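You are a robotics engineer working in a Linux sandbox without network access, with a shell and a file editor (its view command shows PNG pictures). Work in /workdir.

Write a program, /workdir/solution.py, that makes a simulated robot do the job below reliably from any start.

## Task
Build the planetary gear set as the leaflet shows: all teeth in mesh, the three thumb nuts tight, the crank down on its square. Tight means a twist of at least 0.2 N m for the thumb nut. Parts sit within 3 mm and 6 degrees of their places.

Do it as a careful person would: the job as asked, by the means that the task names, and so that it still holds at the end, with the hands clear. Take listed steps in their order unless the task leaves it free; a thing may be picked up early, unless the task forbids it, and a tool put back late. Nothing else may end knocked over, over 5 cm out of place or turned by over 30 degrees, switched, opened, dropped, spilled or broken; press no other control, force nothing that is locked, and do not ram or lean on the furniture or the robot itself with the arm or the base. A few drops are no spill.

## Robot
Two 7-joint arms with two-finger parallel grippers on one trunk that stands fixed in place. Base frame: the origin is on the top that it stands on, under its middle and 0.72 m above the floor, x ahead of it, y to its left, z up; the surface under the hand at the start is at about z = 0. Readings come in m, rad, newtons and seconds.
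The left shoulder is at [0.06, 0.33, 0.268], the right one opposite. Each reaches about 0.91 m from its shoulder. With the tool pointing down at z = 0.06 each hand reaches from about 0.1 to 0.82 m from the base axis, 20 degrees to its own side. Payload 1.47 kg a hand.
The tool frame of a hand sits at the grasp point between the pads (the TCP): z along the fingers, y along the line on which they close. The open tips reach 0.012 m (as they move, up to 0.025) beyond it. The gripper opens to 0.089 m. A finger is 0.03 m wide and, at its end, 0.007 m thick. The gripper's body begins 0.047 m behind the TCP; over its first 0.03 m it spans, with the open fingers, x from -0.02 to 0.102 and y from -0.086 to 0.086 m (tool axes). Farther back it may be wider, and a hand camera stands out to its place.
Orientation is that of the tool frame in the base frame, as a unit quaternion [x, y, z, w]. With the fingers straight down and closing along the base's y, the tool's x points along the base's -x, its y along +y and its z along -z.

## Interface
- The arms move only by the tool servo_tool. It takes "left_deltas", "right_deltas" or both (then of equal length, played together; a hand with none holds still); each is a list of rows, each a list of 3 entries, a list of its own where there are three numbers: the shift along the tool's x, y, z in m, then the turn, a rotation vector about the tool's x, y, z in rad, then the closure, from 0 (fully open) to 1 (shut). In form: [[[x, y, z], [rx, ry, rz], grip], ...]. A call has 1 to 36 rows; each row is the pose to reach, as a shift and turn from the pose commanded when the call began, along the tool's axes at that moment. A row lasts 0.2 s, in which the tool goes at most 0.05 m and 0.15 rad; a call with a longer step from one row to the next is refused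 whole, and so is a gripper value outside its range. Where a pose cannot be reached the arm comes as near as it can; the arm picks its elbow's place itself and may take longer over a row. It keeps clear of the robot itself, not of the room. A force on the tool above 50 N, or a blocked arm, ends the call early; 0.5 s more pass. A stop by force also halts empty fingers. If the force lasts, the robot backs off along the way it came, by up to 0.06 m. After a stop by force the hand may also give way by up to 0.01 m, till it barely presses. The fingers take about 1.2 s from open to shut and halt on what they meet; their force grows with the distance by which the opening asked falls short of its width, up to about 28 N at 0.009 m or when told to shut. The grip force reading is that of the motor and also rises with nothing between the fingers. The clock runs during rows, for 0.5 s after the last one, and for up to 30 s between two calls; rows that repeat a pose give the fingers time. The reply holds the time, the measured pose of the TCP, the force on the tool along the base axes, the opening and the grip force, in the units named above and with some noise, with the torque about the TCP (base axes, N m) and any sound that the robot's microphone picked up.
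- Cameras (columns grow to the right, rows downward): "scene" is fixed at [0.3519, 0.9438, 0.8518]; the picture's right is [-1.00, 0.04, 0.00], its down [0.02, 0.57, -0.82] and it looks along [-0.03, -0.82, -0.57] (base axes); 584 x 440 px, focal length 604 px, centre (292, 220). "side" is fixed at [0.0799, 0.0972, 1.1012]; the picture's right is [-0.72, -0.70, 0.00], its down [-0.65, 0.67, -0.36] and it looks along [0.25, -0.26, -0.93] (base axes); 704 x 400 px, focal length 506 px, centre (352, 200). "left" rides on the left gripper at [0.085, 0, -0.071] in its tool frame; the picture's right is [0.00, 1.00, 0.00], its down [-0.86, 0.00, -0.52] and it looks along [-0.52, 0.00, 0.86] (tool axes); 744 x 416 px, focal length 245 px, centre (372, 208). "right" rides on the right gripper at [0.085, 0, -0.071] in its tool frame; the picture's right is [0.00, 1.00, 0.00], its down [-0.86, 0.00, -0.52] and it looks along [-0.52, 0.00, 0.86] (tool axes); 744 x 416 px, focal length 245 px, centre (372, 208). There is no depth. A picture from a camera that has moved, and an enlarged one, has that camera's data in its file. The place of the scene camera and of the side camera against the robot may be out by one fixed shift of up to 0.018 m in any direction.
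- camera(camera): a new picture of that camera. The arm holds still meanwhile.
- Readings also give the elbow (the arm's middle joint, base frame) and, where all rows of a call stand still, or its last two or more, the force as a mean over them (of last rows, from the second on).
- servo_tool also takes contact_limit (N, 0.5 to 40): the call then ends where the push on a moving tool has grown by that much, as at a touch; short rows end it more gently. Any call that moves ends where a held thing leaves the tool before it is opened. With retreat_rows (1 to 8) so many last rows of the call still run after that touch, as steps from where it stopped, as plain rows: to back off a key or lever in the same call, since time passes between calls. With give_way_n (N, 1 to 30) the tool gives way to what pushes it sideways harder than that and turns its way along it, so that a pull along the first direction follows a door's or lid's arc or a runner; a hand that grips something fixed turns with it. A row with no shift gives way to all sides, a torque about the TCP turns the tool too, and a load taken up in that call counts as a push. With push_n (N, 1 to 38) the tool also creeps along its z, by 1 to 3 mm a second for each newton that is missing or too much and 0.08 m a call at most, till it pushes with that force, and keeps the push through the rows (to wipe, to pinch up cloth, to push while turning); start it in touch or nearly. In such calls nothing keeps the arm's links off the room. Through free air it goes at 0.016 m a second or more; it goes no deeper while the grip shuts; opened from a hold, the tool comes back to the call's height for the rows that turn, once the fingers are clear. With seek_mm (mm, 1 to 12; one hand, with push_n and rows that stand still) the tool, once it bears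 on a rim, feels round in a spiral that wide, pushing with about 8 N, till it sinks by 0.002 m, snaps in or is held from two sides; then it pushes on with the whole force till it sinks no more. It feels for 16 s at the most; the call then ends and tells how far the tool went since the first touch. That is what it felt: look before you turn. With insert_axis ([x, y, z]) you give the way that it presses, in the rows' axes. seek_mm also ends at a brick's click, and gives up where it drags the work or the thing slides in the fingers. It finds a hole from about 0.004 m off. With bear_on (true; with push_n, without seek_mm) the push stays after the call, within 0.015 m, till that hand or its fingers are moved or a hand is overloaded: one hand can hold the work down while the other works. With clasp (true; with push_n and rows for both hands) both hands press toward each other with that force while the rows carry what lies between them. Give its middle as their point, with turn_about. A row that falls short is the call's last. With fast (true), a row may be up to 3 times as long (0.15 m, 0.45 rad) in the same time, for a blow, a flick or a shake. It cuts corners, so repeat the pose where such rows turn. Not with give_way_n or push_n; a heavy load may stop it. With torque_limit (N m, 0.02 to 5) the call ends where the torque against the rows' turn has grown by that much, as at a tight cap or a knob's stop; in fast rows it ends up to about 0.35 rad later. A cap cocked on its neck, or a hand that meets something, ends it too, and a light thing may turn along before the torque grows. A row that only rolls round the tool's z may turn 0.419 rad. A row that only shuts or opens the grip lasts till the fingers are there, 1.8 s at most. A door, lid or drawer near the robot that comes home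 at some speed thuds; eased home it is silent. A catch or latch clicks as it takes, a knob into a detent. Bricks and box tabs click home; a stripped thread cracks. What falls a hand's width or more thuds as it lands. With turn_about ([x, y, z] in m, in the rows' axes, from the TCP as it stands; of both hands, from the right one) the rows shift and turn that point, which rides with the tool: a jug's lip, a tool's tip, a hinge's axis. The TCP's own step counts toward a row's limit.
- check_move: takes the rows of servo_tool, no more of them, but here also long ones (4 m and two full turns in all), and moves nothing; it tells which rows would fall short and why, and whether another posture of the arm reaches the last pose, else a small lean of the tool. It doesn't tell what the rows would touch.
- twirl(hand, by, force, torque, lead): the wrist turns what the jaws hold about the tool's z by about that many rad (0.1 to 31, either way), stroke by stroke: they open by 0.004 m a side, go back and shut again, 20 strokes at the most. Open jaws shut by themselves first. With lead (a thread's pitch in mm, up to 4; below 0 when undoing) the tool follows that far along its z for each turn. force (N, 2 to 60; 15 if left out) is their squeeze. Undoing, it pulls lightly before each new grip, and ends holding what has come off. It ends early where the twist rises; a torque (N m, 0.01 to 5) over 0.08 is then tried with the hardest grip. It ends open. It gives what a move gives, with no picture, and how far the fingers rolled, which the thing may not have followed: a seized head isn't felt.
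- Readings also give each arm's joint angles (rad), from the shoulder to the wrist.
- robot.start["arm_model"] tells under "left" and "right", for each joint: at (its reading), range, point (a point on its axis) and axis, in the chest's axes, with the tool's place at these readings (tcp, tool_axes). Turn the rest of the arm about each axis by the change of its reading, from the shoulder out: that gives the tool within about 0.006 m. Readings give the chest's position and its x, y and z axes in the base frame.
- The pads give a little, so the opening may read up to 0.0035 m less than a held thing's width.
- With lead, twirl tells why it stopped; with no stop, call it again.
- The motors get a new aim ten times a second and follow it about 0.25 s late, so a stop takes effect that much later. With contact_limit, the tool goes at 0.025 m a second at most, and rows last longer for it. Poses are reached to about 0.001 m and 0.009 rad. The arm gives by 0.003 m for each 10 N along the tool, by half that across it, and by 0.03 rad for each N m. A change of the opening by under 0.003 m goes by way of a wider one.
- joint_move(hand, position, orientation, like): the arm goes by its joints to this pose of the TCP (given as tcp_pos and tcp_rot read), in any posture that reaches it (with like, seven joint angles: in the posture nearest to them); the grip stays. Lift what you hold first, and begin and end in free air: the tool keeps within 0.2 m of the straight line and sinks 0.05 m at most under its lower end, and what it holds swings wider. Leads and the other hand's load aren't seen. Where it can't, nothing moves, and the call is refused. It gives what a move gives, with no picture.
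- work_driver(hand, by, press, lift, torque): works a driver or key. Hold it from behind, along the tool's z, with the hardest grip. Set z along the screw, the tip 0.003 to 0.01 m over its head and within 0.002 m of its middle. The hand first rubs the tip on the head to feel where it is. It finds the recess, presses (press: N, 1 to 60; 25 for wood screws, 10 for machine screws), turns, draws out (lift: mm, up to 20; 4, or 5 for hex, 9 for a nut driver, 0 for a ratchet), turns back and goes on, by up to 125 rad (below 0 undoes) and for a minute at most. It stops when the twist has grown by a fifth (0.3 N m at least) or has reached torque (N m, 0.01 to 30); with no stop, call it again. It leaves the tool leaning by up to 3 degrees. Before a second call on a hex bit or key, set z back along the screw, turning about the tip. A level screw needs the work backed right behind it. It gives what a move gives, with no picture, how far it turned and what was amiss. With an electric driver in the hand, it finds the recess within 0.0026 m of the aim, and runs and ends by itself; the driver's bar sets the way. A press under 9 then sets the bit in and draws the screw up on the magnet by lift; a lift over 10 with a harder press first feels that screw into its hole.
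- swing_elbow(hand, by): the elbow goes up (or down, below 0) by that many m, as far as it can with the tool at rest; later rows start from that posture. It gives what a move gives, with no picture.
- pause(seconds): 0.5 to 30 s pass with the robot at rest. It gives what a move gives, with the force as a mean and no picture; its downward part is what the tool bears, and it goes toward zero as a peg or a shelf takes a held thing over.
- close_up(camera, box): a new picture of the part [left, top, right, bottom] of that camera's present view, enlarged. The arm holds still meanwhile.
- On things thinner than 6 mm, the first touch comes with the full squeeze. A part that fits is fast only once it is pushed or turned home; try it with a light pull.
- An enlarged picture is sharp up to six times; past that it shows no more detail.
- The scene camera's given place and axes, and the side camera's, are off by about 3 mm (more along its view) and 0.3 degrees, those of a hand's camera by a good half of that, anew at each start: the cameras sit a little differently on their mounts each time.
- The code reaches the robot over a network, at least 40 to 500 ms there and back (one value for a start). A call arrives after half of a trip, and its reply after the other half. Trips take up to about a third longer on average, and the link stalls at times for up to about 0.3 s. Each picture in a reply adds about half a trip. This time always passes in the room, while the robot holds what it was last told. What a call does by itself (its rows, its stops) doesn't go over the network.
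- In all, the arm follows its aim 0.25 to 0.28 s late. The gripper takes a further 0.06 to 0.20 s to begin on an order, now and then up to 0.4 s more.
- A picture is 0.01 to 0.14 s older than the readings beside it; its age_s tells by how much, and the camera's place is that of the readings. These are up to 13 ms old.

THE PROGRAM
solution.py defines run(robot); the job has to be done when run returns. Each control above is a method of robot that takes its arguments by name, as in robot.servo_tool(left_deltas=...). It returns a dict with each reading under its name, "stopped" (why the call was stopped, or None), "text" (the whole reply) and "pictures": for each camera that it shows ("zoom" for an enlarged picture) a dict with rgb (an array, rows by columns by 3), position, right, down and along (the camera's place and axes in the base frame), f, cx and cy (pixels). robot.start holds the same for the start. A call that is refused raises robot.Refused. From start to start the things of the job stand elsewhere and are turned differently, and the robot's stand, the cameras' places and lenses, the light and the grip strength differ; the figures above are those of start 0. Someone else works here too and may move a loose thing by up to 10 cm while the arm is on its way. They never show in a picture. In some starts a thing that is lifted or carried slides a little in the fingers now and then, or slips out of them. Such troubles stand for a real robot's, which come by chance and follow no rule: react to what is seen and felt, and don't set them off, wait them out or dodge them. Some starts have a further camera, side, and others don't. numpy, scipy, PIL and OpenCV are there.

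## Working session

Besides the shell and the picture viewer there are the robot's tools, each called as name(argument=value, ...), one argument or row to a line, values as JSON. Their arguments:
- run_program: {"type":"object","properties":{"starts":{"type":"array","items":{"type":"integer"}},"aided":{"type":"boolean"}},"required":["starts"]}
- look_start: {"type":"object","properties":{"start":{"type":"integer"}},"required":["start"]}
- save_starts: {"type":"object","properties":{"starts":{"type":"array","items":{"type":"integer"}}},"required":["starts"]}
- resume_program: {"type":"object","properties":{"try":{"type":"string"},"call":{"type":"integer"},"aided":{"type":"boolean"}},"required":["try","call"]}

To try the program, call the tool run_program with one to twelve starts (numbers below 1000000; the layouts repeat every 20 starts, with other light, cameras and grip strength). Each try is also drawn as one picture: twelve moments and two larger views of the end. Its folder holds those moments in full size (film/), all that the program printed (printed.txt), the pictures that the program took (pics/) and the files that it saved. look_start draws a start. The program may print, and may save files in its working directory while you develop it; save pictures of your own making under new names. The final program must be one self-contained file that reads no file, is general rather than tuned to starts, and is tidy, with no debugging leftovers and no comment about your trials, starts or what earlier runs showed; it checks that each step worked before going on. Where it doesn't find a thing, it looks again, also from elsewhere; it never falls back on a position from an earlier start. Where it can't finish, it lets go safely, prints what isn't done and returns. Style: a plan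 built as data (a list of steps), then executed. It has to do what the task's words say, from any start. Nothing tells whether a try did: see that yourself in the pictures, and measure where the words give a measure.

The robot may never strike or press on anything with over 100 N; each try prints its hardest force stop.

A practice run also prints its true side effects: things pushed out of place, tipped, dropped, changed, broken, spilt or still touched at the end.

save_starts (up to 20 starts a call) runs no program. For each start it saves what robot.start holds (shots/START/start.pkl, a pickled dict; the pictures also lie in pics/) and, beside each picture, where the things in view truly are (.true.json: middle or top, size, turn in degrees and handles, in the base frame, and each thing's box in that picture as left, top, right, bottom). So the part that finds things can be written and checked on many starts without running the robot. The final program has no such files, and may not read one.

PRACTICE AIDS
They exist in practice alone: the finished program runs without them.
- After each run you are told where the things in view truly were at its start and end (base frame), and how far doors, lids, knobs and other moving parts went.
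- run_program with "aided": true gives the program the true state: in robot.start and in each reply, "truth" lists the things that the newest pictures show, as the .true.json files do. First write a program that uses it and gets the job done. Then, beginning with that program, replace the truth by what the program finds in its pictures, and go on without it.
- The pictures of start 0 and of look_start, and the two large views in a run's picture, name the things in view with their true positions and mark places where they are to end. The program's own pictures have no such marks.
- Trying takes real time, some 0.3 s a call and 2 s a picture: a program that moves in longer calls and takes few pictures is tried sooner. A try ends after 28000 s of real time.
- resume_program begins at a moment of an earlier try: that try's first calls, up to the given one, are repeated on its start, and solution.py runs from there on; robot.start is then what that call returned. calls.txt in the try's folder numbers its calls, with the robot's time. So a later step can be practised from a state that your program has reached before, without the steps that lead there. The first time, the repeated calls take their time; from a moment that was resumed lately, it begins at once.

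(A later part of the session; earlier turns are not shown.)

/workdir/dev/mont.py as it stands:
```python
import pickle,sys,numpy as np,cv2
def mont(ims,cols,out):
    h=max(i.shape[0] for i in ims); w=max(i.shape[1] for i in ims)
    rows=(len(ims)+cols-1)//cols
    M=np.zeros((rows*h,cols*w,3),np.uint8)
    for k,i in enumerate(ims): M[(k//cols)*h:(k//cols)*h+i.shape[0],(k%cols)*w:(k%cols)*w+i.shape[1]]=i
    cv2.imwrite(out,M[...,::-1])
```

```bash
cd /workdir; cat src/i_arms.py src/j_pick.py
```

```text
# ---------------------------------------------------------------- getting about and looking

CRUISE, HIGH = 0.09, 0.35
LOOKOUTS = (
    [("right", 0.37, y, HIGH, -TAU / 4) for y in (-0.44, -0.18, 0.1)] + [("left", 0.37, y, HIGH, TAU / 4) for y in (0.25, -0.12)],
    [("right", x, y, 0.22, TAU / 2) for x, y in ((0.3, 0.12), (0.3, -0.1), (0.32, -0.33), (0.3, -0.55), (0.5, -0.45), (0.5, 0.05))],
)


class Arms:
    """Moves one hand at a time about the bench, and looks with it."""

    def __init__(self, robot):
        self.robot = robot
        self.hands = {name: Hand(robot, name) for name in ("left", "right")}
        self.bench = Bench(list(self.hands.values()))
        self.active = self.hands["right"]

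    def way(self, hand, goal, then=(), height=CRUISE):
        """A clear route to the goal that the arm can follow, and the poses after it too; or None."""
        balls = hand.balls()
        sag = max(place[2, 3] - lowest(place, balls) for place in (hand.now, goal))
        needed = min(0.002, self.bench.room(hand, [hand.now, goal], balls) - MM)
        clear = (route for route in hand.routes(goal, height + sag) if self.bench.room(hand, route, balls) > needed)
        return next((route for route in islice(clear, 3) if hand.can_follow([*route, *then])), None)

    def reach(self, hand, goal, then=(), height=CRUISE):
        """Goes to the goal if there is a way; returns whether there was."""
        route = self.way(hand, goal, then, height)
        if route:
            require(hand.follow(route))
        return bool(route)

    def travel(self, hand, goal, height=CRUISE):
        if not self.reach(hand, goal, height=height):
            raise Trouble("there is no clear way")

    def rise(self, hand):
        """Draws the hand up out of the work and brings it to an easy pose in front of its shoulder."""
        away = UP if hand.load else hand.now[:3, 2]
        if hand.now[2, 3] < 0.14:
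            hand.go(shifted(hand.now, away * (0.15 - hand.now[2, 3]) / max(away[2], 0.7)), 0.01, contact_limit=20)
        goal = hand.from_polar(0.38, -0.3 * hand.side, 0.2 if hand.load else HIGH, np.pi)
        if not self.reach(hand, goal):
            hand.go(shifted(hand.now, UP * (HIGH - hand.now[2, 3])), contact_limit=20)
            require(hand.unwind(shifted(goal, UP * (HIGH - goal[2, 3]))))

    def park(self, hand):
        if not hand.parked:
            if hand.now[2, 3] < HIGH - 0.05:
                self.rise(hand)
            self.travel(hand, hand.from_polar(0.47, 1.3 * hand.side, HIGH + 0.03, np.pi - hand.side), HIGH - 0.03)
            hand.parked = True

    def take_turn(self, hand):
        """Puts the other hand aside and brings this one in over the bench."""
        for other in self.hands.values():
            if other is not hand:
                self.park(other)
        self.active = hand
        if hand.parked:
            hand.parked = False
            self.travel(hand, hand.from_polar(0.36, -0.2 * hand.side, HIGH, np.pi), HIGH - 0.03)

    def survey(self):
        """Looks over the bench, and again from elsewhere, till the plate and all loose parts are found."""
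        bench, found = self.bench, []
        bench.views = []
        for lookouts in LOOKOUTS:
            looks = []
            for name, x, y, z, yaw in lookouts:
                hand = self.hands[name]
                self.take_turn(hand)
                if self.reach(hand, pose([x, y, z], yaw=yaw), height=z - 0.03):
                    looks.append((hand, hand.look()))
            bench.views += [view for _, view in looks]
            bench.leaflets = bench.leaflets or find_leaflets(bench.views)
            found += [thing for hand, view in looks for thing in bench.spot(hand, view, (PLATE, *PARTS))]
            if bench.take_stock(found):
                break
        if bench.plate is None:
            raise Trouble("the plate was not found")

    def look_round(self, hand, middle):
        """Pictures of the plate from three sides, with the hand over that point."""
        bearing, roll = hand.polar(pose(middle))[1], hand.polar(hand.now)[3]
        for side in sorted((1.2, np.pi, TAU - 1.2), reverse=bool(roll > np.pi)):
            if self.reach(hand, pose([*middle[:2], 0.16], yaw=bearing + side)):
                yield hand.look(apply(self.bench.plate_for(hand), PLATE.shape.vertices))

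    def calibrate(self, hand):
        """Learns where this hand's camera sits and where it finds the plate."""
        plate = self.bench.plate
        views, others = list(self.look_round(hand, plate[:3, 3])), self.bench.bodies(hand, PLATE)

        def moved(values):
            return nudged(plate, np.r_[values[6:8], 0, 0, 0, values[8]])

        fit = fit_edges(lambda values: [(view, nudged(view.stated, values[:6]), PLATE.shape, moved(values), others) for view in views],
                        [2 * MM] * 3 + [0.004] * 3 + [5 * MM] * 2 + [0.03], (6, 4, 2.5, 1.5, 1, 0.7))
        note("calibrate", hand.name, fit.values * 1000, fit.support, fit.count)  #DEV
        if fit.support < 0.4:
            self.bench.plate = self.bench.plate if self.bench.built else None
            raise Trouble("the plate could not be measured")
        hand.mount, hand.plate = fit.values[:6], moved(fit.values)
        self.bench.plate = hand.plate

    def check_plate(self, hand, view):
        """Measures the plate anew, as this hand finds it in its present posture."""
        others = self.bench.bodies(hand, PLATE) + ([(hand.load.kind.shape, hand.now @ hand.load.place)] if hand.load else [])
        place, fit = refit([view], PLATE.shape, hand.plate, others, sigma=[1.5 * MM] * 3 + [0, 0, 0.01])
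        note("   plate", fit.values * 1000, fit.support, fit.count, six(place))  #DEV
        if fit.support > 0.4:
            hand.plate = place


# ---------------------------------------------------------------- picking up and setting down

SLACK, PINCH = 0.018, 0.007
LEANS = (-0.6, -0.35, 0.35, 0.6, 0.75, 0.9, 1.05)


def pinch_point(width):
    """The point between the pads, in the hand's frame, that is brought to a part's grip."""
    return UP * (PINCH - tip_depth(width))


def overhang(lean):
    """How far the corners of the finger tips reach below the pinch point."""
    return PINCH * max(0.0, np.cos(lean)) + 0.009 * abs(np.sin(lean))


def backed(place, by):
    return place @ pose(UP * by)


def grasps(thing, grip, lean):
    """Poses of the hand that pinch the thing with level jaws, leaning by that much about their line."""
    ground = thing.corners[:, 2].min()
    for x, y, yaw in grip.choices:
        frame = thing.place @ pose([x * MM, y * MM, 0], yaw=yaw)
        if abs(frame[2, 1]) < 0.135:
            skew = lean - np.arctan2(-frame[2, 0], frame[2, 2])
            pinch = frame @ pose(UP * (grip.tips * MM + overhang(skew)), turn([0, skew, 0]))
            rise = max(0.0, ground + 2 * MM + overhang(lean) - pinch[2, 3])
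            if rise < 0.009:
                yield shifted(pinch, UP * rise) @ pose(-pinch_point(grip.width * MM))


def nearest_grasp(thing, grip, wanted, lean):
    """The grasp on the thing that is much like the wanted one, or None."""
    def change(grasp):
        step = inverse(wanted) @ grasp
        return length(step[:3, 3]) + 0.05 * length(turn_vector(step[:3, :3]))

    return min((grasp for grasp in grasps(thing, grip, lean) if change(grasp) < 0.025), key=change, default=None)


def lays(load, grip):
    """Ways to put the load on the mat at the origin, the more upright the cheaper: (cost, pose of the hand)."""
    tilts, balls = np.radians([0, *(tilt for tilt, _ in load.kind.falls)]), hand_balls(grip.width * MM)
    found = []
    for lean in np.arange(-18, 23) * 0.05:
        hand = pose(rotation=turn([0, lean, 0]))
        held = Thing(load.kind, hand @ load.place)
        hand = shifted(hand, -np.r_[held.middle[:2], held.corners[:, 2].min()])
        rest = tilts[np.abs(tilts - tilt_of(held.place)).argmin()]
        fall = abs(rest - tilt_of(held.place))
        if fall < 0.3 and lowest(hand, balls) > MM:
            found.append((4 * rest + 8 * fall + lean ** 2, hand))
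    return sorted(found, key=lambda lay: lay[0])


class Handler(Arms):
    """Picks loose parts up and sets them down."""

    def __init__(self, robot):
        super().__init__(robot)
        self.tried = []

    def grasp_cost(self, hand, thing, grip, grasp):
        """How hard the grasp is for this arm, and how tight the room for its fingers; infinite if it can't be done."""
        shut, wide = hand_balls(grip.width * MM + 3 * MM), hand_balls(grip.width * MM + SLACK)
        cost = hand.strain(grasp) + hand.strain(backed(grasp, 0.08))
        if cost == np.inf or lowest(grasp, shut) < 0:
            return np.inf
        if (thing.kind.shape.gap(apply(inverse(thing.place) @ grasp, shut[:, :3])) - shut[:, 3]).min() < -MM:
            return np.inf
        room = self.bench.room(hand, [backed(grasp, by) for by in (0, 0.015, 0.035, 0.06, 0.09)], wide, thing)
        repeats = sum(other is hand and np.allclose(grasp, place, atol=0.2) and apart(grasp, place) < 0.01 for other, place in self.tried)
        return cost + 2 * max(0.0, 1 - room / 0.015) + 0.7 * repeats if room > 0 else np.inf

    def choices(self, hand, thing, leans):
        """The grasps that this hand has room for, best first: (cost, grip, grasp)."""
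        upright, found = tilt_of(thing.place) < 0.1, []
        for grip, lean in product(thing.kind.grips[:1 if upright else None], leans):
            for grasp in grasps(thing, grip, lean):
                cost = self.grasp_cost(hand, thing, grip, grasp) + (3 if upright else 1) * abs(lean)
                if cost < np.inf and not upright:
                    cost += min((cost for cost, _ in lays(Thing(thing.kind, inverse(grasp) @ thing.place), grip)), default=np.inf)
                if cost < np.inf:
                    found.append((cost, grip, grasp))
        return sorted(found, key=lambda choice: choice[0])

    def approach(self, thing):
        """Brings a hand over the thing; returns the hand and its grasp."""
        for leans in ((0.0,), LEANS) if tilt_of(thing.place) < 0.1 else ((0.0, *LEANS),):
            offers = [(hand, self.choices(hand, thing, leans)) for hand in self.hands.values()]
            for hand, choices in sorted((offer for offer in offers if offer[1]), key=lambda offer: offer[1][0][0] + 0.7 * offer[0].parked):
                self.take_turn(hand)
                if hand.plate is None:
                    self.calibrate(hand)
                for cost, hand.grip, grasp in choices[:40]:
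                    hover = backed(grasp, max(0.06, CRUISE + 0.015 - grasp[2, 3]) / max(0.8, grasp[2, 2]))
                    hand.aim_jaws(FULL_OPENING if len(leans) == 1 else hand.grip.width * MM + SLACK)
                    if self.reach(hand, hover, line(hover, grasp)):
                        note("   approach", hand.name, six(grasp), cost)  #DEV
                        self.tried.append((hand, grasp))
                        return hand, grasp
        raise Trouble(f"no hand can get at the {thing.kind.name}")

    def sight(self, hand, thing):
        """Finds the thing anew from above: where it was, or else where it has been moved to."""
        view, others = hand.look(), self.bench.bodies(hand, thing)
        seen = [new for new in self.bench.spot(hand, view, [thing.kind])
                if not any(new.near(old) for old in self.bench.loose if old is not thing)]
        place, fit = best_fit(refit([view], thing.kind.shape, start.place, others, (5, 3, 2, 1.2, 0.8))
                              for start in (thing, *seen) if start.near(thing, 0.03))
        note("   seen", six(place), fit.support, [(six(new.place)[[0, 1, 3, 4]].round(), round(new.merit, 2)) for new in seen])  #DEV
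        moved = [new for new in seen if new.merit > SURE and new.near(thing, 0.2)]
        if fit.support < 0.45 and not moved:
            self.bench.mirages.append(thing)
            raise Trouble(f"the {thing.kind.name} is no longer there")
        thing.place = place if fit.support >= 0.45 else moved[0].place

    def close_in(self, hand, thing, grasp):
        """Lowers the open jaws round the thing, looking on the way; returns the grasp, or None if it has moved."""
        lean = hand.polar(grasp)[5]
        self.sight(hand, thing)
        if (grasp := nearest_grasp(thing, hand.grip, grasp, lean)) is None:
            return None
        hand.aim_jaws(hand.grip.width * MM + SLACK)
        require(hand.go(backed(grasp, 0.03), 5 * MM, contact_limit=5))
        place, fit = refit([hand.look(thing.corners)], thing.kind.shape, thing.place, self.bench.bodies(hand, thing), (4, 2.5, 1.5, 1, 0.6))
        note("   close", six(place), fit.values * 1000, fit.support, fit.count)  #DEV
        if fit.support < 0.4:
            return None
        thing.place = place
        if (grasp := nearest_grasp(thing, hand.grip, grasp, lean)) is not None:
            require(hand.go(grasp, 4 * MM, contact_limit=5))
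            hand.settle(grasp, pinch_point(hand.grip.width * MM), 0.6 * MM)
        return grasp

    def pick(self, thing):
        """Returns the hand that has lifted the thing."""
        for _ in range(4):
            hand, grasp = self.approach(thing)
            if (grasp := self.close_in(hand, thing, grasp)) is not None:
                break
        else:
            raise Trouble(f"the {thing.kind.name} can't be made out")
        hand.set_jaws(0)
        note("   gripped", six(inverse(grasp) @ hand.now), hand.opening * 1000, hand.reading("force"), hand.reading("grip_force"))  #DEV
        if not hand.holds():
            raise Trouble(f"the jaws missed the {thing.kind.name}")
        hand.load = Thing(thing.kind, inverse(hand.now) @ thing.place)
        hand.load.place[1, 3] = (inverse(grasp) @ thing.place)[1, 3]
        self.bench.loose.remove(thing)
        require(hand.go(backed(hand.now, 0.04), 0.015))
        return hand

    def measure(self, hand):
        """Finds how the load sits in the hand; it may have slid between the pads."""
        load, now = hand.load, hand.now
        if not hand.holds():
            raise Trouble(f"the {load.kind.name} has slipped out")
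        view = hand.look(apply(now, load.corners))

        def trial(x, z, pitch):
            return refit([view], load.kind.shape, now @ load.place, (), (3, 2, 1.2, 0.8, 0.5, 0.4),
                         [4 * MM, 0.7 * MM, 4 * MM, 0.03, 0.15, 0.06], backed(now, pinch_point(hand.opening)[2]), [x, 0, z, 0, pitch, 0])

        place, fit = trial(0, 0, 0)
        if fit.support < 0.66:
            note("   in hand?", fit.values[:3] * 1000, np.degrees(fit.values[3:]), fit.support, fit.count)  #DEV
            place, fit = best_fit(trial(*start) for start in product((0, -5 * MM, 5 * MM), (0, -5 * MM, 5 * MM), (0, -0.15, 0.15)))
        note("   in hand", fit.values[:3] * 1000, np.degrees(fit.values[3:]), fit.support, fit.count)  #DEV
        if fit.support > 0.4:
            load.place = inverse(now) @ place

    def let_go(self, hand):
        """Opens the jaws a little and draws them back."""
        hand.set_jaws(hand.grip.width * MM + SLACK * 0.7)
        hand.load = None
        require(hand.go(backed(hand.now, 0.04), 0.015))

    def landings(self, hand):
        """Poses of the hand with its load on a free spot, best first. A lying part is to point toward the arm."""
        load, balls, found = hand.load, hand_balls(hand.opening + SLACK), []
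        spots = [place for berth in (0.045, 0.02) for place in islice(self.bench.free_spots(hand, load.kind.shape.radius + berth), 0, 15, 5)]
        for (rank, place), (cost, lay), k in product(enumerate(spots), lays(load, hand.grip)[:4], range(12)):
            goal = pose(place, yaw=k * TAU / 12) @ lay
            outward = (goal @ load.place)[:3, 2] @ heading(hand.polar(goal)[1])
            cost += 2 * hand.strain(goal) + 0.2 * rank + outward + 0.1 * abs(hand.polar(goal)[3] - hand.polar(hand.now)[3])
            if cost < np.inf and self.bench.room(hand, [goal, backed(goal, 0.04)], balls) > 0.003:
                found.append((cost, goal))
        return [goal for _, goal in sorted(found, key=lambda landing: landing[0])]

    def set_down(self, hand):
        """Puts the load on the mat, as upright as it can."""
        self.measure(hand)
        for goal in self.landings(hand)[:30]:
            hover = shifted(goal, UP * 0.07)
            if self.reach(hand, hover, line(hover, goal)):
                break
        else:
            raise Trouble(f"there is no room to set the {hand.load.kind.name} down")
        hand.go(shifted(goal, -UP * 6 * MM), 3 * MM, contact_limit=3)
        place = hand.now @ hand.load.place
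        note("   set down", six(place), six(hand.now), (hand.now[2, 3] - goal[2, 3]) * 1000, hand.opening * 1000)  #DEV
        if not hand.holds() or hand.now[2, 3] - goal[2, 3] > 0.012:
            raise Trouble(f"the {hand.load.kind.name} did not come down on the mat")
        thing = Thing(hand.load.kind, place, 1.0)
        rest = min((rest for rests in thing.kind.rests(True) for rest in rests),
                   key=lambda rest: length(rest[:3, 2] - place[:3, 2]) + 0.01 * length(rest[:3, 0] - place[:3, 0]))
        thing.place = shifted(rest, (thing.middle - Thing(thing.kind, rest).middle) * [1, 1, 0])
        self.bench.loose.append(thing)
        self.let_go(hand)
```

```bash
cd /workdir; cat src/k_build.py; cat dev/lg.sh; cat py; ls dev; ls runs
```

```text
# ---------------------------------------------------------------- the work

TRIES = 7
TORQUE, LEAD = 0.32, 0.9
SEATED = (1 * MM, 1 * MM, 3 * MM, 0, 0, 0.15)


class Builder(Handler):
    """Carries out the steps of the plan and checks each."""

    def seats(self, hand, step):
        """Poses of the hand with its load in the step's place, best first."""
        yaw, period = step.turned(self.bench.built, step.at)
        balls, found = hand_balls(hand.opening + SLACK), []
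        for angle in np.arange(yaw, yaw + TAU - 0.01, period or TAU / 24):
            goal = hand.plate @ step.place(angle) @ inverse(hand.load.place)
            cost = hand.strain(goal) + 0.1 * abs(hand.polar(goal)[3] - hand.polar(hand.now)[3])
            if cost < np.inf and (room := self.bench.room(hand, [goal], balls)) > -3 * MM:
                found.append((cost + 4 * max(0.0, 1 - room / 0.008), goal))
        return [goal for _, goal in sorted(found, key=lambda choice: choice[0])]

    def load_on_plate(self, hand):
        return inverse(hand.plate) @ hand.now @ hand.load.place

    def seat_of(self, hand, step):
        """The pose of the hand that has its load in the step's place with the least turning."""
        yaw, period = step.turned(self.bench.built, step.at)
        present = yaw_of(self.load_on_plate(hand))
        return hand.plate @ step.place(present + (wrap(yaw - present, period) if period else 0)) @ inverse(hand.load.place)

    def press(self, hand, step, goal, force):
        """Lowers the load till it meets something; returns whether that is its seat."""
        hand.go(shifted(goal, -UP * 3 * MM), 2 * MM, contact_limit=force)
        note("   down", (self.load_on_plate(hand)[:3, 3] - step.place()[:3, 3]) * 1000, hand.reading("force"), hand.reading("wrist_torque"), hand.opening * 1000)  #DEV
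        if not hand.holds():
            raise Trouble(f"the {step.kind.name} has slipped out")
        return self.load_on_plate(hand)[2, 3] - step.seat * MM < 1.5 * MM

    def work_in(self, hand):
        """Bears down lightly while the load goes round in small circles and rocks about its axis."""
        part, places = hand.now @ hand.load.place, []
        rock = min(0.1, 3 * MM / hand.load.kind.shape.radius)
        for k in range(1, 33):
            size = min(k / 24, (32 - k) / 8)
            sway = pose(heading(k * TAU / 8) * size * 1.6 * MM, yaw=size * rock * np.sin(k * TAU / 5.3))
            places.append(part @ sway @ inverse(hand.load.place))
        hand.servo(hand.rows_to(places), push_n=5)
        note("   worked", hand.reply["stopped"], six(self.load_on_plate(hand)))  #DEV

    def insert(self, hand, step):
        """Measures load and plate, lines them up and lowers the load; returns whether it went home."""
        self.measure(hand)
        self.check_plate(hand, hand.look())
        goal = self.seat_of(hand, step)
        if tilt_of(goal) > 0.5 or self.bench.room(hand, [goal], hand_balls(hand.opening)) < -4 * MM:
            raise Trouble(f"the {step.kind.name} has slid too far in the fingers")
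        ready = shifted(goal, UP * (step.entry - step.seat + 4) * MM)
        require(hand.go(shifted(ready, UP * max(hand.now[2, 3] - ready[2, 3], 3 * MM))))
        if hand.go(ready, 5 * MM, contact_limit=6):
            return False
        hand.settle(ready, hand.load.place[:3, 3], 0.35 * MM)
        if self.press(hand, step, goal, 6):
            return True
        self.work_in(hand)
        return self.press(hand, step, goal, 10)

    def fetch(self, kind):
        """Returns a hand that holds such a part fit for building in. One that lies over or in a corner is set right first."""
        for _ in range(5):
            things = [thing for thing in self.bench.loose if thing.kind is kind]
            if not things:
                raise Trouble(f"no {kind.name} was found")
            hand = self.pick(min(things, key=lambda thing: min(3, self.active.strain(pose(thing.middle, yaw=np.pi))) - thing.merit))
            if hand.grip is kind.grips[0] and tilt_of(hand.load.place) < 0.4:
                return hand
            self.set_down(hand)
        raise Trouble(f"the {kind.name} can't be set upright")

    def fit(self, step):
        hand = self.fetch(step.kind)
        for goal in self.seats(hand, step)[:8]:
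            hover = shifted(goal, UP * (CRUISE - step.seat * MM))
            if self.reach(hand, hover, line(hover, goal)):
                break
        else:
            raise Trouble("the hand can't get to the place")
        for _ in range(3):
            if self.insert(hand, step):
                break
            require(hand.go(shifted(hand.now, UP * (CRUISE - self.load_on_plate(hand)[2, 3])), 0.008))
        else:
            raise Trouble(f"the {step.kind.name} does not go on")
        yaw = yaw_of(self.load_on_plate(hand))
        self.let_go(hand)
        if not self.inspect(hand, step, [yaw]):
            raise Trouble(f"the {step.kind.name} is not in its place")

    def tighten(self, step):
        hand, width = self.active, NUT.grips[0].width * MM
        nut = next(thing for thing in self.bench.built if thing.kind is NUT and apart(thing.place, step.place()) < 0.01)

        def grasp(yaw):
            return next(grasps(Thing(NUT, pose((hand.plate @ nut.place)[:3, 3], yaw=yaw)), NUT.grips[0], 0))

        goal = grasp(hand.polar(hand.plate @ nut.place)[1] + np.pi)
        hand.aim_jaws(width + SLACK * 0.7)
        self.travel(hand, backed(goal, 0.04))
        require(hand.go(goal, 4 * MM, contact_limit=5))
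        for _ in range(5):
            hand.settle(grasp(yaw_of(hand.now)), pinch_point(width), 0.6 * MM)
            stopped = hand.call(self.robot.twirl, hand=hand.name, by=31, lead=LEAD, torque=TORQUE)
            hand.aim_jaws(hand.opening)
            nut.place[2, 3] = max(step.seat * MM, nut.place[2, 3] - hand.reply["fingers rolled"] / TAU * LEAD * MM)
            note("   twirl", stopped, hand.reply["fingers rolled"], six(inverse(grasp(yaw_of(hand.now))) @ hand.now), hand.opening * 1000)  #DEV
            if stopped:
                break
        require(hand.go(backed(hand.now, 0.04), 0.015))
        if "torque asked" not in (stopped or "") or not self.inspect(hand, step, [0.0], nut):
            raise Trouble("the thumb nut did not come tight on its seat")

    def views_of_work(self, hand):
        """A picture from where the hand is, then, as long as more are wanted, from other sides."""
        hand.aim_jaws(FULL_OPENING)
        if tilt_of(hand.now) < 0.1 and apart(hand.now, hand.plate) < 0.1 and hand.now[2, 3] < 0.16:
            require(hand.go(shifted(hand.now, UP * (0.15 - hand.now[2, 3]))))
            yield hand.look(apply(hand.plate, PLATE.shape.vertices))
        yield from self.look_round(hand, hand.plate[:3, 3])

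    def inspect(self, hand, step, yaws, known=None):
        """Returns whether the step's part stands in its place; if so, notes it and how all toothed parts are turned."""
        bench = self.bench
        for view in self.views_of_work(hand):
            self.check_plate(hand, view)
            place, fit = best_fit(refit([view], step.kind.shape, hand.plate @ step.place(yaw), bench.bodies(hand, known),
                                        (2.5, 1.5, 1, 0.7), SEATED) for yaw in yaws)
            note("   inspect", step.kind.name, fit.values * 1000, fit.support, fit.count)  #DEV
            if fit.support > 0.4 and length(fit.values[:3]) < 2.8 * MM:
                bench.built = [thing for thing in bench.built if thing is not known]
                bench.built.append(Thing(step.kind, step.place(yaw_of(inverse(hand.plate) @ place))))
                break
        else:
            return False
        for thing in bench.built[:-1]:
            if thing.kind in (SUN, PLANET, RING):
                place, fit = refit([view], thing.kind.shape, hand.plate @ thing.place, bench.bodies(hand, thing), (2.5, 1.5, 1, 0.7))
                note("     built", thing.kind.name, six(inverse(hand.plate) @ place), fit.values * 1000, fit.support, fit.count)  #DEV
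                if fit.support > 0.35:
                    thing.place = pose(thing.place[:3, 3], yaw=yaw_of(inverse(hand.plate) @ place))
        return True

    def free_hand(self):
        """Gets the working hand clear and empty; returns whether it had a part to set down."""
        hand = self.active
        holding = hand.load is not None and hand.holds()
        if not holding:
            hand.load = None
            hand.set_jaws(min(FULL_OPENING, max(hand.opening + 0.006, 0.03)))
        self.rise(hand)
        if holding:
            self.set_down(hand)
        return holding

    def recover(self, step):
        """Clears up after a trouble and looks for what is lost; returns whether the step's part is in its place after all."""
        hand, self.bench.disturbed = self.active, True
        at_work = hand.plate is not None and apart(hand.now, hand.plate) < 0.13
        if self.free_hand() or step.action != "fit":
            return False
        if at_work and self.inspect(hand, step, [yaw_of(rest) for rest in next(step.kind.rests(False))]):
            return True
        self.survey()
        return False

    def carry_out(self, step):
        note("STEP", step.name, self.active.reply["clock"])  #DEV
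        self.tried = []
        for attempt in range(TRIES):
            try:
                if attempt and self.recover(step):
                    return
                if self.bench.plate is None:
                    self.survey()
                return getattr(self, step.action)(step)
            except Trouble as trouble:
                note("TROUBLE", trouble, self.active.reply["clock"], six(self.active.now), self.active.opening * 1000)  #DEV
                print(f"{step.name}: {trouble}")
        raise Trouble(f"{TRIES} tries have failed")

    def withdraw(self):
        """Leaves the hands empty and clear of the work."""
        for _ in range(3):
            with suppress(Trouble):
                if not self.free_hand():
                    return


def run(robot):
    builder, todo = Builder(robot), list(PLAN)
    try:
        while todo:
            builder.carry_out(todo[0])
            todo.pop(0)
        print("The gear set is built.")
    except Trouble as trouble:
        print(f"Stopped: {trouble}. Not done: {', '.join(step.name for step in todo)}.")
    builder.withdraw()
#!/bin/bash
# usage: lg.sh run_dir [width]
grep -vE "^       [+-] |^TROUBLE stopped" /workdir/runs/$1/log.txt | sed -E 's/stopped in row ([0-9]+) \((\w+) hand\): /r\1 /; s/; the commanded[^[]*/ /; s/ +/ /g; s/np.float64|array//g; s/\[ /[/g; s/ \]/]/g' | cut -c1-${2:-150}
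#!/bin/sh
base.py
c1.py
c2.py
c3.py
c4.py
c5.py
c6.py
e1.py
e2.py
e3.py
e4.py
e5.py
e6.py
g1.py
g2.pkl
g2.py
g3.pkl
g3.py
geo.py
geo2.py
inhand.py
lg.sh
mont.py
ortho.py
stats.py
t1.py
t2.py
t_choice.py
t_inhand.py
tru.py
vis.py
002_start8
003_start8
004_start8
005_start8
006_start8
007_start8
008_start20
008_start21
008_start23
008_start24
008_start26
008_start27
008_start30
008_start33
008_start35
008_start38
009_start8
010_start8
011_start0
011_start12
011_start16
011_start5
012_start0
013_start0
013_start12
013_start16
013_start5
014_start0
015_start101
015_start102
015_start103
015_start104
015_start106
015_start107
015_start108
015_start109
015_start111
015_start113
015_start116
015_start118
```

```bash
cd /workdir; bash dev/lg.sh 015_start103 170 | sed -n 1,75p; ls runs/015_start103; ls runs/015_start103/pics | wc -l
```

```text
STEP bush on the middle pin 0.0
 stock [407.71 -39.58 0. 0. 0. 0.12] [573.73 -41.61 0. 0. 0. 0.32] [529.87 589.31 0. 0. 0. -0.08]
calibrate left [0.32 1.26 -2.91 -1.06 3.87 1.99 -1.99 0.69 -2.93] 0.808 1840
 approach left [284.88 65.37 35.36 0. 0. 165.] 0.085
 seen [281.27 67.16 0. 0. 0. 0.] 0.694 [(([281., 67., 0., 0.]), (0.59))]
 close [281.63 66.96 0. 0. 0. 0.01] [0.36 -0.2 0.2] 0.988 271
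 gripped [0.6 -0.19 -0.46 0.26 -0.2 -0.07] 14.0 [-0.4, 1.0, -0.2] 28.0
 stop: r9 the held thing left the tool [368.2 -10.3 123.8 0.3 0.12 132.35] [0.5, 0.3, 0.7] 0.0
 plate [-0. -0.1 0.42 -0.52] 0.653 618 [405.71 -38.99 0.42 0. 0. -0.08]
 inspect bush [0.18 0.15 0.85 0.] 0.021 280
 plate [0.02 0.16 -0.27 -0.12] 0.866 607 [405.74 -38.82 0.15 0. 0. -0.09]
 inspect bush [-0.1 -0.02 0.19 0.] 0.035 281
 plate [-0.19 -0.3 -0.59 -0.96] 0.881 622 [405.54 -39.13 -0.43 0. 0. -0.14]
 inspect bush [-0.13 0.02 0.16 0.] 0.047 280
 stock [405.72 -38.89 0. 0. 0. -0.05] [573.73 -41.61 0. 0. 0. 0.32] [529.87 589.31 0. 0. 0. -0.08]
 approach left [340.11 304.32 35.36 0. 0. 180.] 0.0
 seen [339.44 303.99 0. 0. 0. -0.] 0.726 [(([339., 304., 0., 0.]), (0.6))]
 close [340.16 303.92 0. 0. 0. 0.01] [0.72 -0.07 0.2] 0.939 272
 gripped [-0.14 0.22 -0.26 0.23 0.23 -0.01] 12.9 [-0.3, -0.7, -0.4] 28.1
 in hand [0.62 0.41 -0.47] [-0.14 0.01 0.03] 0.888 113
 plate [0.13 0.17 0.65 1.66] 0.765 445 [405.67 -38.96 0.22 0. 0. -0.05]
 down [-0.18 -0.58 -0.08] [-2.4, -0.2, 0.1] [0.0, -0.03, 0.0] 12.9
 plate [0.21 -0.01 -0.1 -0.49] 0.739 608 [405.88 -38.97 0.12 0. 0. -0.07]
 inspect bush [0.05 0.12 -0.68 0.01] 0.832 243
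STEP bush on stud 1 224.8
 approach left [536.79 19.3 35.36 0. 0. 90.] 1.557
 seen [534.87 17.64 -0. 0. 0. 0.01] 0.765 [(([535., 18., 0., 0.]), (0.74))]
 close [534.94 17.59 -0. 0. 0. 0.] [0.07 -0.05 -0.08] 0.916 271
 gripped [0.11 0.14 0.24 0.24 0.24 -0.16] 12.9 [1.2, -0.3, 0.0] 28.2
 in hand [-0.24 0.15 -0.22] [0.41 0.09 0.] 0.911 118
 plate [-0.19 0.19 0. 0.34] 0.772 480 [405.69 -38.78 0.12 0. 0. -0.05]
 down [0.71 -1.09 38.86] [-1.2, -0.8, 0.4] [-0.01, 0.08, -0.01] 12.9
 worked None [48.63 -1.12 9.86 0.26 0.13 60.09]
 down [0.66 -1.15 -0.14] [-4.5, 0.9, 9.3] [0.06, 0.19, -0.02] 12.9
 plate [-0.08 0.15 -0.45 0.33] 0.722 598 [405.62 -38.64 -0.33 0. 0. -0.04]
 inspect bush [-0. 0.45 -1.37 0.09] 0.849 206
STEP bush on stud 2 266.9
 approach left [299.22 126.92 35.36 0. 0. 135.] 0.0
 seen [298.7 126.01 0. 0. 0. -0.] 0.786 [(([299., 126., 0., 0.]), (0.71))]
 close [298.98 125.97 0. 0. 0. 0.01] [0.28 -0.04 0.23] 0.982 270
 gripped [-0.13 -0.31 0.34 -0.04 0.11 0.17] 14.2 [-0.2, -0.1, 0.3] 28.3
 in hand [-0.15 -0.06 0.48] [0.31 -0.1 -0.] 0.919 127
 plate [-0.08 -0.3 0.45 -0.34] 0.88 370 [405.54 -38.94 0.12 0. 0. -0.05]
 down [0.53 -0.38 0.36] [-1.2, -0.4, 1.2] [-0.04, 0.06, 0.0] 14.2
 plate [-0.02 -0.06 -0.23 -0.26] 0.739 412 [405.51 -39. -0.1 0. 0. -0.07]
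 inspect bush [0.21 0.52 -0.87 0.05] 0.841 205
STEP bush on stud 3 302.3
TROUBLE no hand can get at the bush 302.3 [385.1 2.2 149.2 0.02 -0.26 135.23] 88.7
 plate [0.44 0.31 0.57 -0.67] 0.755 431 [405.95 -38.69 0.46 0. 0. -0.11]
 inspect bush [0.04 -0.08 0.09 0.] 0.006 232
 plate [-0.3 -0.47 -0.5 0.26] 0.843 413 [405.66 -39.15 -0.03 0. 0. -0.09]
 inspect bush [-0.08 -0.01 0.16 0.] 0.029 242
 plate [0.09 -0.17 -0.53 -0.65] 0.856 434 [405.74 -39.32 -0.56 0. 0. -0.13]
 inspect bush [-0.01 -0. -0.01 0.] 0.008 242
 stock [405.72 -38.89 0. 0. 0. -0.05] [573.73 -41.61 0. 0. 0. 0.32] [529.87 589.31 0. 0. 0. -0.08]
TROUBLE no hand can get at the bush 361.0 [372.1 -123.4 347.6 0.57 0.08 90.16] 88.7
 plate [-0. 0.61 0.92 0.53] 0.73 432 [405.74 -38.71 0.36 0. 0. -0.1]
 inspect bush [0. -0.05 0.01 0.] 0.01 231
 plate [0.28 -0.2 -0.49 0.54] 0.821 419 [406.02 -38.91 -0.13 0. 0. -0.07]
 inspect bush [-0. -0.02 -0.02 0.] 0.028 206
 plate [-0.3 -0.13 -0.17 -1.39] 0.853 434 [405.72 -39.04 -0.3 0. 0. -0.15]
 inspect bush [-0.09 -0.11 0.75 0.] 0.007 243
 stock [405.72 -38.89 0. 0. 0. -0.05] [573.73 -41.61 0. 0. 0. 0.32] [529.87 589.31 0. 0. 0. -0.08]
TROUBLE no hand can get at the bush 449.1 [371.3 -123.1 349.8 0.24 0.08 90.08] 88.7
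 plate [0.17 0.23 0.69 0.54] 0.741 429 [405.89 -38.8 0.4 0. 0. -0.12]
 inspect bush [0.02 -0.07 0.05 0.] 0.006 233
 plate [0.02 -0.19 -0.41 0.49] 0.835 412 [405.91 -38.99 -0.01 0. 0. -0.09]
 inspect bush [-0.04 -0.01 0.09 0.] 0.029 243
 plate [-0.09 -0.39 -0.47 -1.24] 0.844 434 [405.82 -39.38 -0.48 0. 0. -0.16]
 inspect bush [-0.09 -0.11 0.78 0.] 0.007 243
 stock [405.72 -38.89 0. 0. 0. -0.05] [573.73 -41.61 0. 0. 0. 0.32] [529.87 589.31 0. 0. 0. -0.08]
TROUBLE no hand can get at the bush 536.7 [371.3 -122.5 352.4 0. 0.16 90.] 88.7
 plate [-0.06 0.68 0.96 1.15] 0.744 439 [405.76 -38.7 0.47 0. 0. -0.09]
 inspect bush [0.02 0.09 0.04 -0.] 0.016 239
 plate [-0.12 -0.03 -0.46 0.34] 0.837 421 [405.65 -38.73 0.01 0. 0. -0.07]
calls.txt
film
film.png
log.txt
pics
printed.txt
solution.py
176
```

```bash
cd /workdir; cat dev/inhand.py dev/vis.py dev/tru.py dev/t_choice.py | head -150; ls shots | head -30
```

```text
from vis import *
import re
G=load_src('a','b','c','d','e','f','g'); globals().update({k:v for k,v in G.items() if not k.startswith('__')})
def pic(path):
    d=json.load(open(path+'.json')); d['rgb']=cv2.imread(path+'.png')[...,::-1].copy(); return d
def nums(s): return [float(x) for x in re.findall(r'-?\d+\.?\d*',s)]
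def dataset(runs):
    out=[]
    for r in runs:
        L=[l for l in open(f'/workdir/runs/{r}/log.txt') if re.match(r'STEP|calibrate|   (approach|close|gripped|in hand)|     built',l)]
        Z=sorted(glob.glob(f'/workdir/runs/{r}/pics/*_zoom.png')); Z=[z[:-4] for z in Z]; zi=0; mounts={}; lastb=False
        for l in L:
            if l.startswith('     built'):
                if not lastb: zi+=1
                lastb=True; continue
            lastb=False
            if l.startswith('STEP'): kind=next(s.kind for s in PLAN if l[5:].startswith(s.name)); first=True
            elif l.startswith('calibrate'): mounts[l.split()[1]]=np.array(nums(l)[:6])/1000; zi+=3
            elif l.startswith('   approach'): hand=l.split()[1]; gy=np.radians(nums(l)[5])
            elif l.startswith('   close'): n=nums(l); P=pose(np.array(n[:3])*MM,yaw=np.radians(n[5])); vc=View(pic(Z[zi]),mounts[hand]); zi+=1
            elif l.startswith('   gripped'): n=nums(l); off=pose(np.array(n[:3])*MM,turn(np.radians([n[3],n[4],0]))@turn(UP*np.radians(n[5]))); op=n[6]*MM
            elif l.startswith('   in hand'):
                v=View(pic(Z[zi]),mounts[hand]); zi+=1
                if not first: continue
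                first=False
                now=v.stated@inverse(CAMERA); v.blocks=[(finger_shape(op),now)]
                vc.blocks=[(finger_shape(kind.grip.width*MM+0.018),vc.stated@inverse(CAMERA))]
                back=pose(-UP*(0.007-tip_depth(kind.grip.width*MM)))
                Q=pose(P[:3,3],yaw=gy) if len(kind.grip.choices)==24 else P
                gs=[Q@pose([x*MM,y*MM,kind.grip.tips*MM+0.007],yaw=a)@back for x,y,a in kind.grip.choices]
                g=min(gs,key=lambda g:abs(wrap(yaw_of(g)-gy))+20*apart(g,vc.stated@inverse(CAMERA)))
                held=inverse(g@off)@P; held[1,3]=(inverse(g)@P)[1,3]
                out.append(dict(run=r,kind=kind,close=vc,P=P,view=v,now=now,held=held,op=op,fit=nums(l)[:7]))
    return out
if __name__=='__main__':
    D=dataset(['013_start0','013_start5','013_start12'])
    for k in PARTS:
        for d in D:
            if d['kind'] is k: print(k.name,d['run'],d['fit'])
    ims=[]
    for k in (BUSH,SUN,PLANET,BRIDGE,NUT,CRANK):
        d=[d for d in D if d['kind'] is k and d['run']=='013_start5'][0]
        ims.append(overlay(G,d['view'],[(k.shape,d['now']@d['held'])],size=(520,620)))
    mont(ims,3,'/tmp/m.png')
import sys,glob,pickle,json; sys.path.insert(0,'/workdir/dev')
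from mont import mont
def load_src(*names):
    g={}
    import types; m=types.ModuleType('solm'); sys.modules['solm']=m
    src=''.join(open(f).read() for f in sorted(glob.glob('/workdir/src/*.py')) if not names or f.split('/')[-1][0] in names)
    open('/tmp/solm.py','w').write(src)
    exec(compile(src,'/tmp/solm.py','exec'),m.__dict__); return m.__dict__
import numpy as np, cv2
np.set_printoptions(precision=3,suppress=True,linewidth=170)
def overlay(G,view,items,scale=1,crop=True,gain=0.8,size=None):
    im=(255*(view.rgb/255.)**gain).astype(np.uint8); allp=[]
    for it in items:
        shape,place=it[:2]; others=it[2] if len(it)>2 else ()
        p,t=G['visible_edges'](view,shape,place,others)
        allp.append(view.project(G['apply'](place,p))[0])
    uv=np.vstack(allp); x0=y0=0
    if crop and len(uv):
        x0,y0=np.maximum(uv.min(0)-15,0).astype(int); x1,y1=(uv.max(0)+15).astype(int); im=im[y0:y1,x0:x1]
    if size: scale=min(size[0]/im.shape[1],size[1]/im.shape[0])
    im=cv2.resize(im,None,fx=scale,fy=scale,interpolation=cv2.INTER_CUBIC)
    for u in uv: cv2.circle(im,tuple((((u-[x0,y0])+0.5)*scale*16-8).astype(int)),14,(255,0,255),-1,cv2.LINE_AA,4)
    return im[::-1,::-1]
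from vis import *
NAMES={'flanged bush':'bush','sun gear':'sun','planet gear':'planet','ring gear':'ring','gear bridge':'bridge','crank':'crank','thumb nut':'nut','gear set leaflet':'leaflet'}
def conv(G,t):
    k=NAMES.get(t['name']); c=np.array(t['centre']); a=np.radians(t['yaw']); h=G['heading']
    if k is None: return None
    if k=='bridge': a+=np.pi/2; c=c-0.012*h(a)
    if k=='crank': c=c-0.005*h(a)
    if k=='leaflet': a=G['wrap'](a,np.pi/2); c=c-0.0965*h(a)
    return k,G['pose']([c[0],c[1],0],yaw=a)
def truth(G,s):
    T={}
    for f in glob.glob(f'/workdir/shots/{s%20}/pics/*.true.json'):
        for t in json.load(open(f))['things']: T[(t['name'],tuple(t['centre']))]=t
    return [x for x in (conv(G,t) for t in T.values()) if x]
def views(G,s,run='008'):
    d=pickle.load(open(f'/workdir/runs/{run}_start{s}/data.pkl','rb'))
    return [G['View'](x['pic'],None,[(G['finger_shape'](x['opening']),x['now'])]) for x in d]
STARTS=(20,21,23,24,26,27,30,33,35,38)
from vis import *
import time, tru
G=load_src(); globals().update({k:v for k,v in G.items() if not k.startswith('__')})
class R:
    class Refused(Exception): pass
r=R(); r.start=pickle.load(open('/workdir/shots/0/start.pkl','rb'))
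b=Builder(r); b.bench.plate=pose([0.406,-0.14,0]); b.bench.leaflets=[pose([0.59,-0.14,0])]
b.bench.free_spots=lambda hand,rad:iter([np.array([0.36,-0.35-0.01*k,0]) for k in range(15)])
hand=b.hands['right']
for kind in PARTS:
    for rests in kind.rests(True):
        out=[]
        for rest in rests[::6] if len(rests)==24 and tilt_of(rests[0])>0.1 else rests[:1]:
            th=Thing(kind,shifted(rest,[0.4,-0.4,0])); b.bench.loose=[th]; t=time.time()
            ch=b.choices(hand,th,(0.0,*LEANS))
            if not ch: out.append(None); continue
            c,grip,g=ch[0]; hand.grip=grip; hand.load=Thing(kind,inverse(g)@th.place); b.bench.loose=[]
            hand.reply=dict(hand.reply); hand.reply['right_opening']=grip.width*MM
            L=b.landings(hand)
            out.append(f"n={len(ch)} g{kind.grips.index(grip)} lean {np.degrees(hand.polar(g)[5]):.0f} -> "+(f"{np.degrees(hand.polar(L[0])[5]):.0f} tilt {np.degrees(tilt_of(L[0]@hand.load.place)):.0f}" if L else 'none')+f" {time.time()-t:.1f}s")
        print(kind.name,round(np.degrees(tilt_of(rests[0]))),out)
0
1
10
11
12
13
14
15
16
17
18
19
2
3
4
5
6
7
8
9
```

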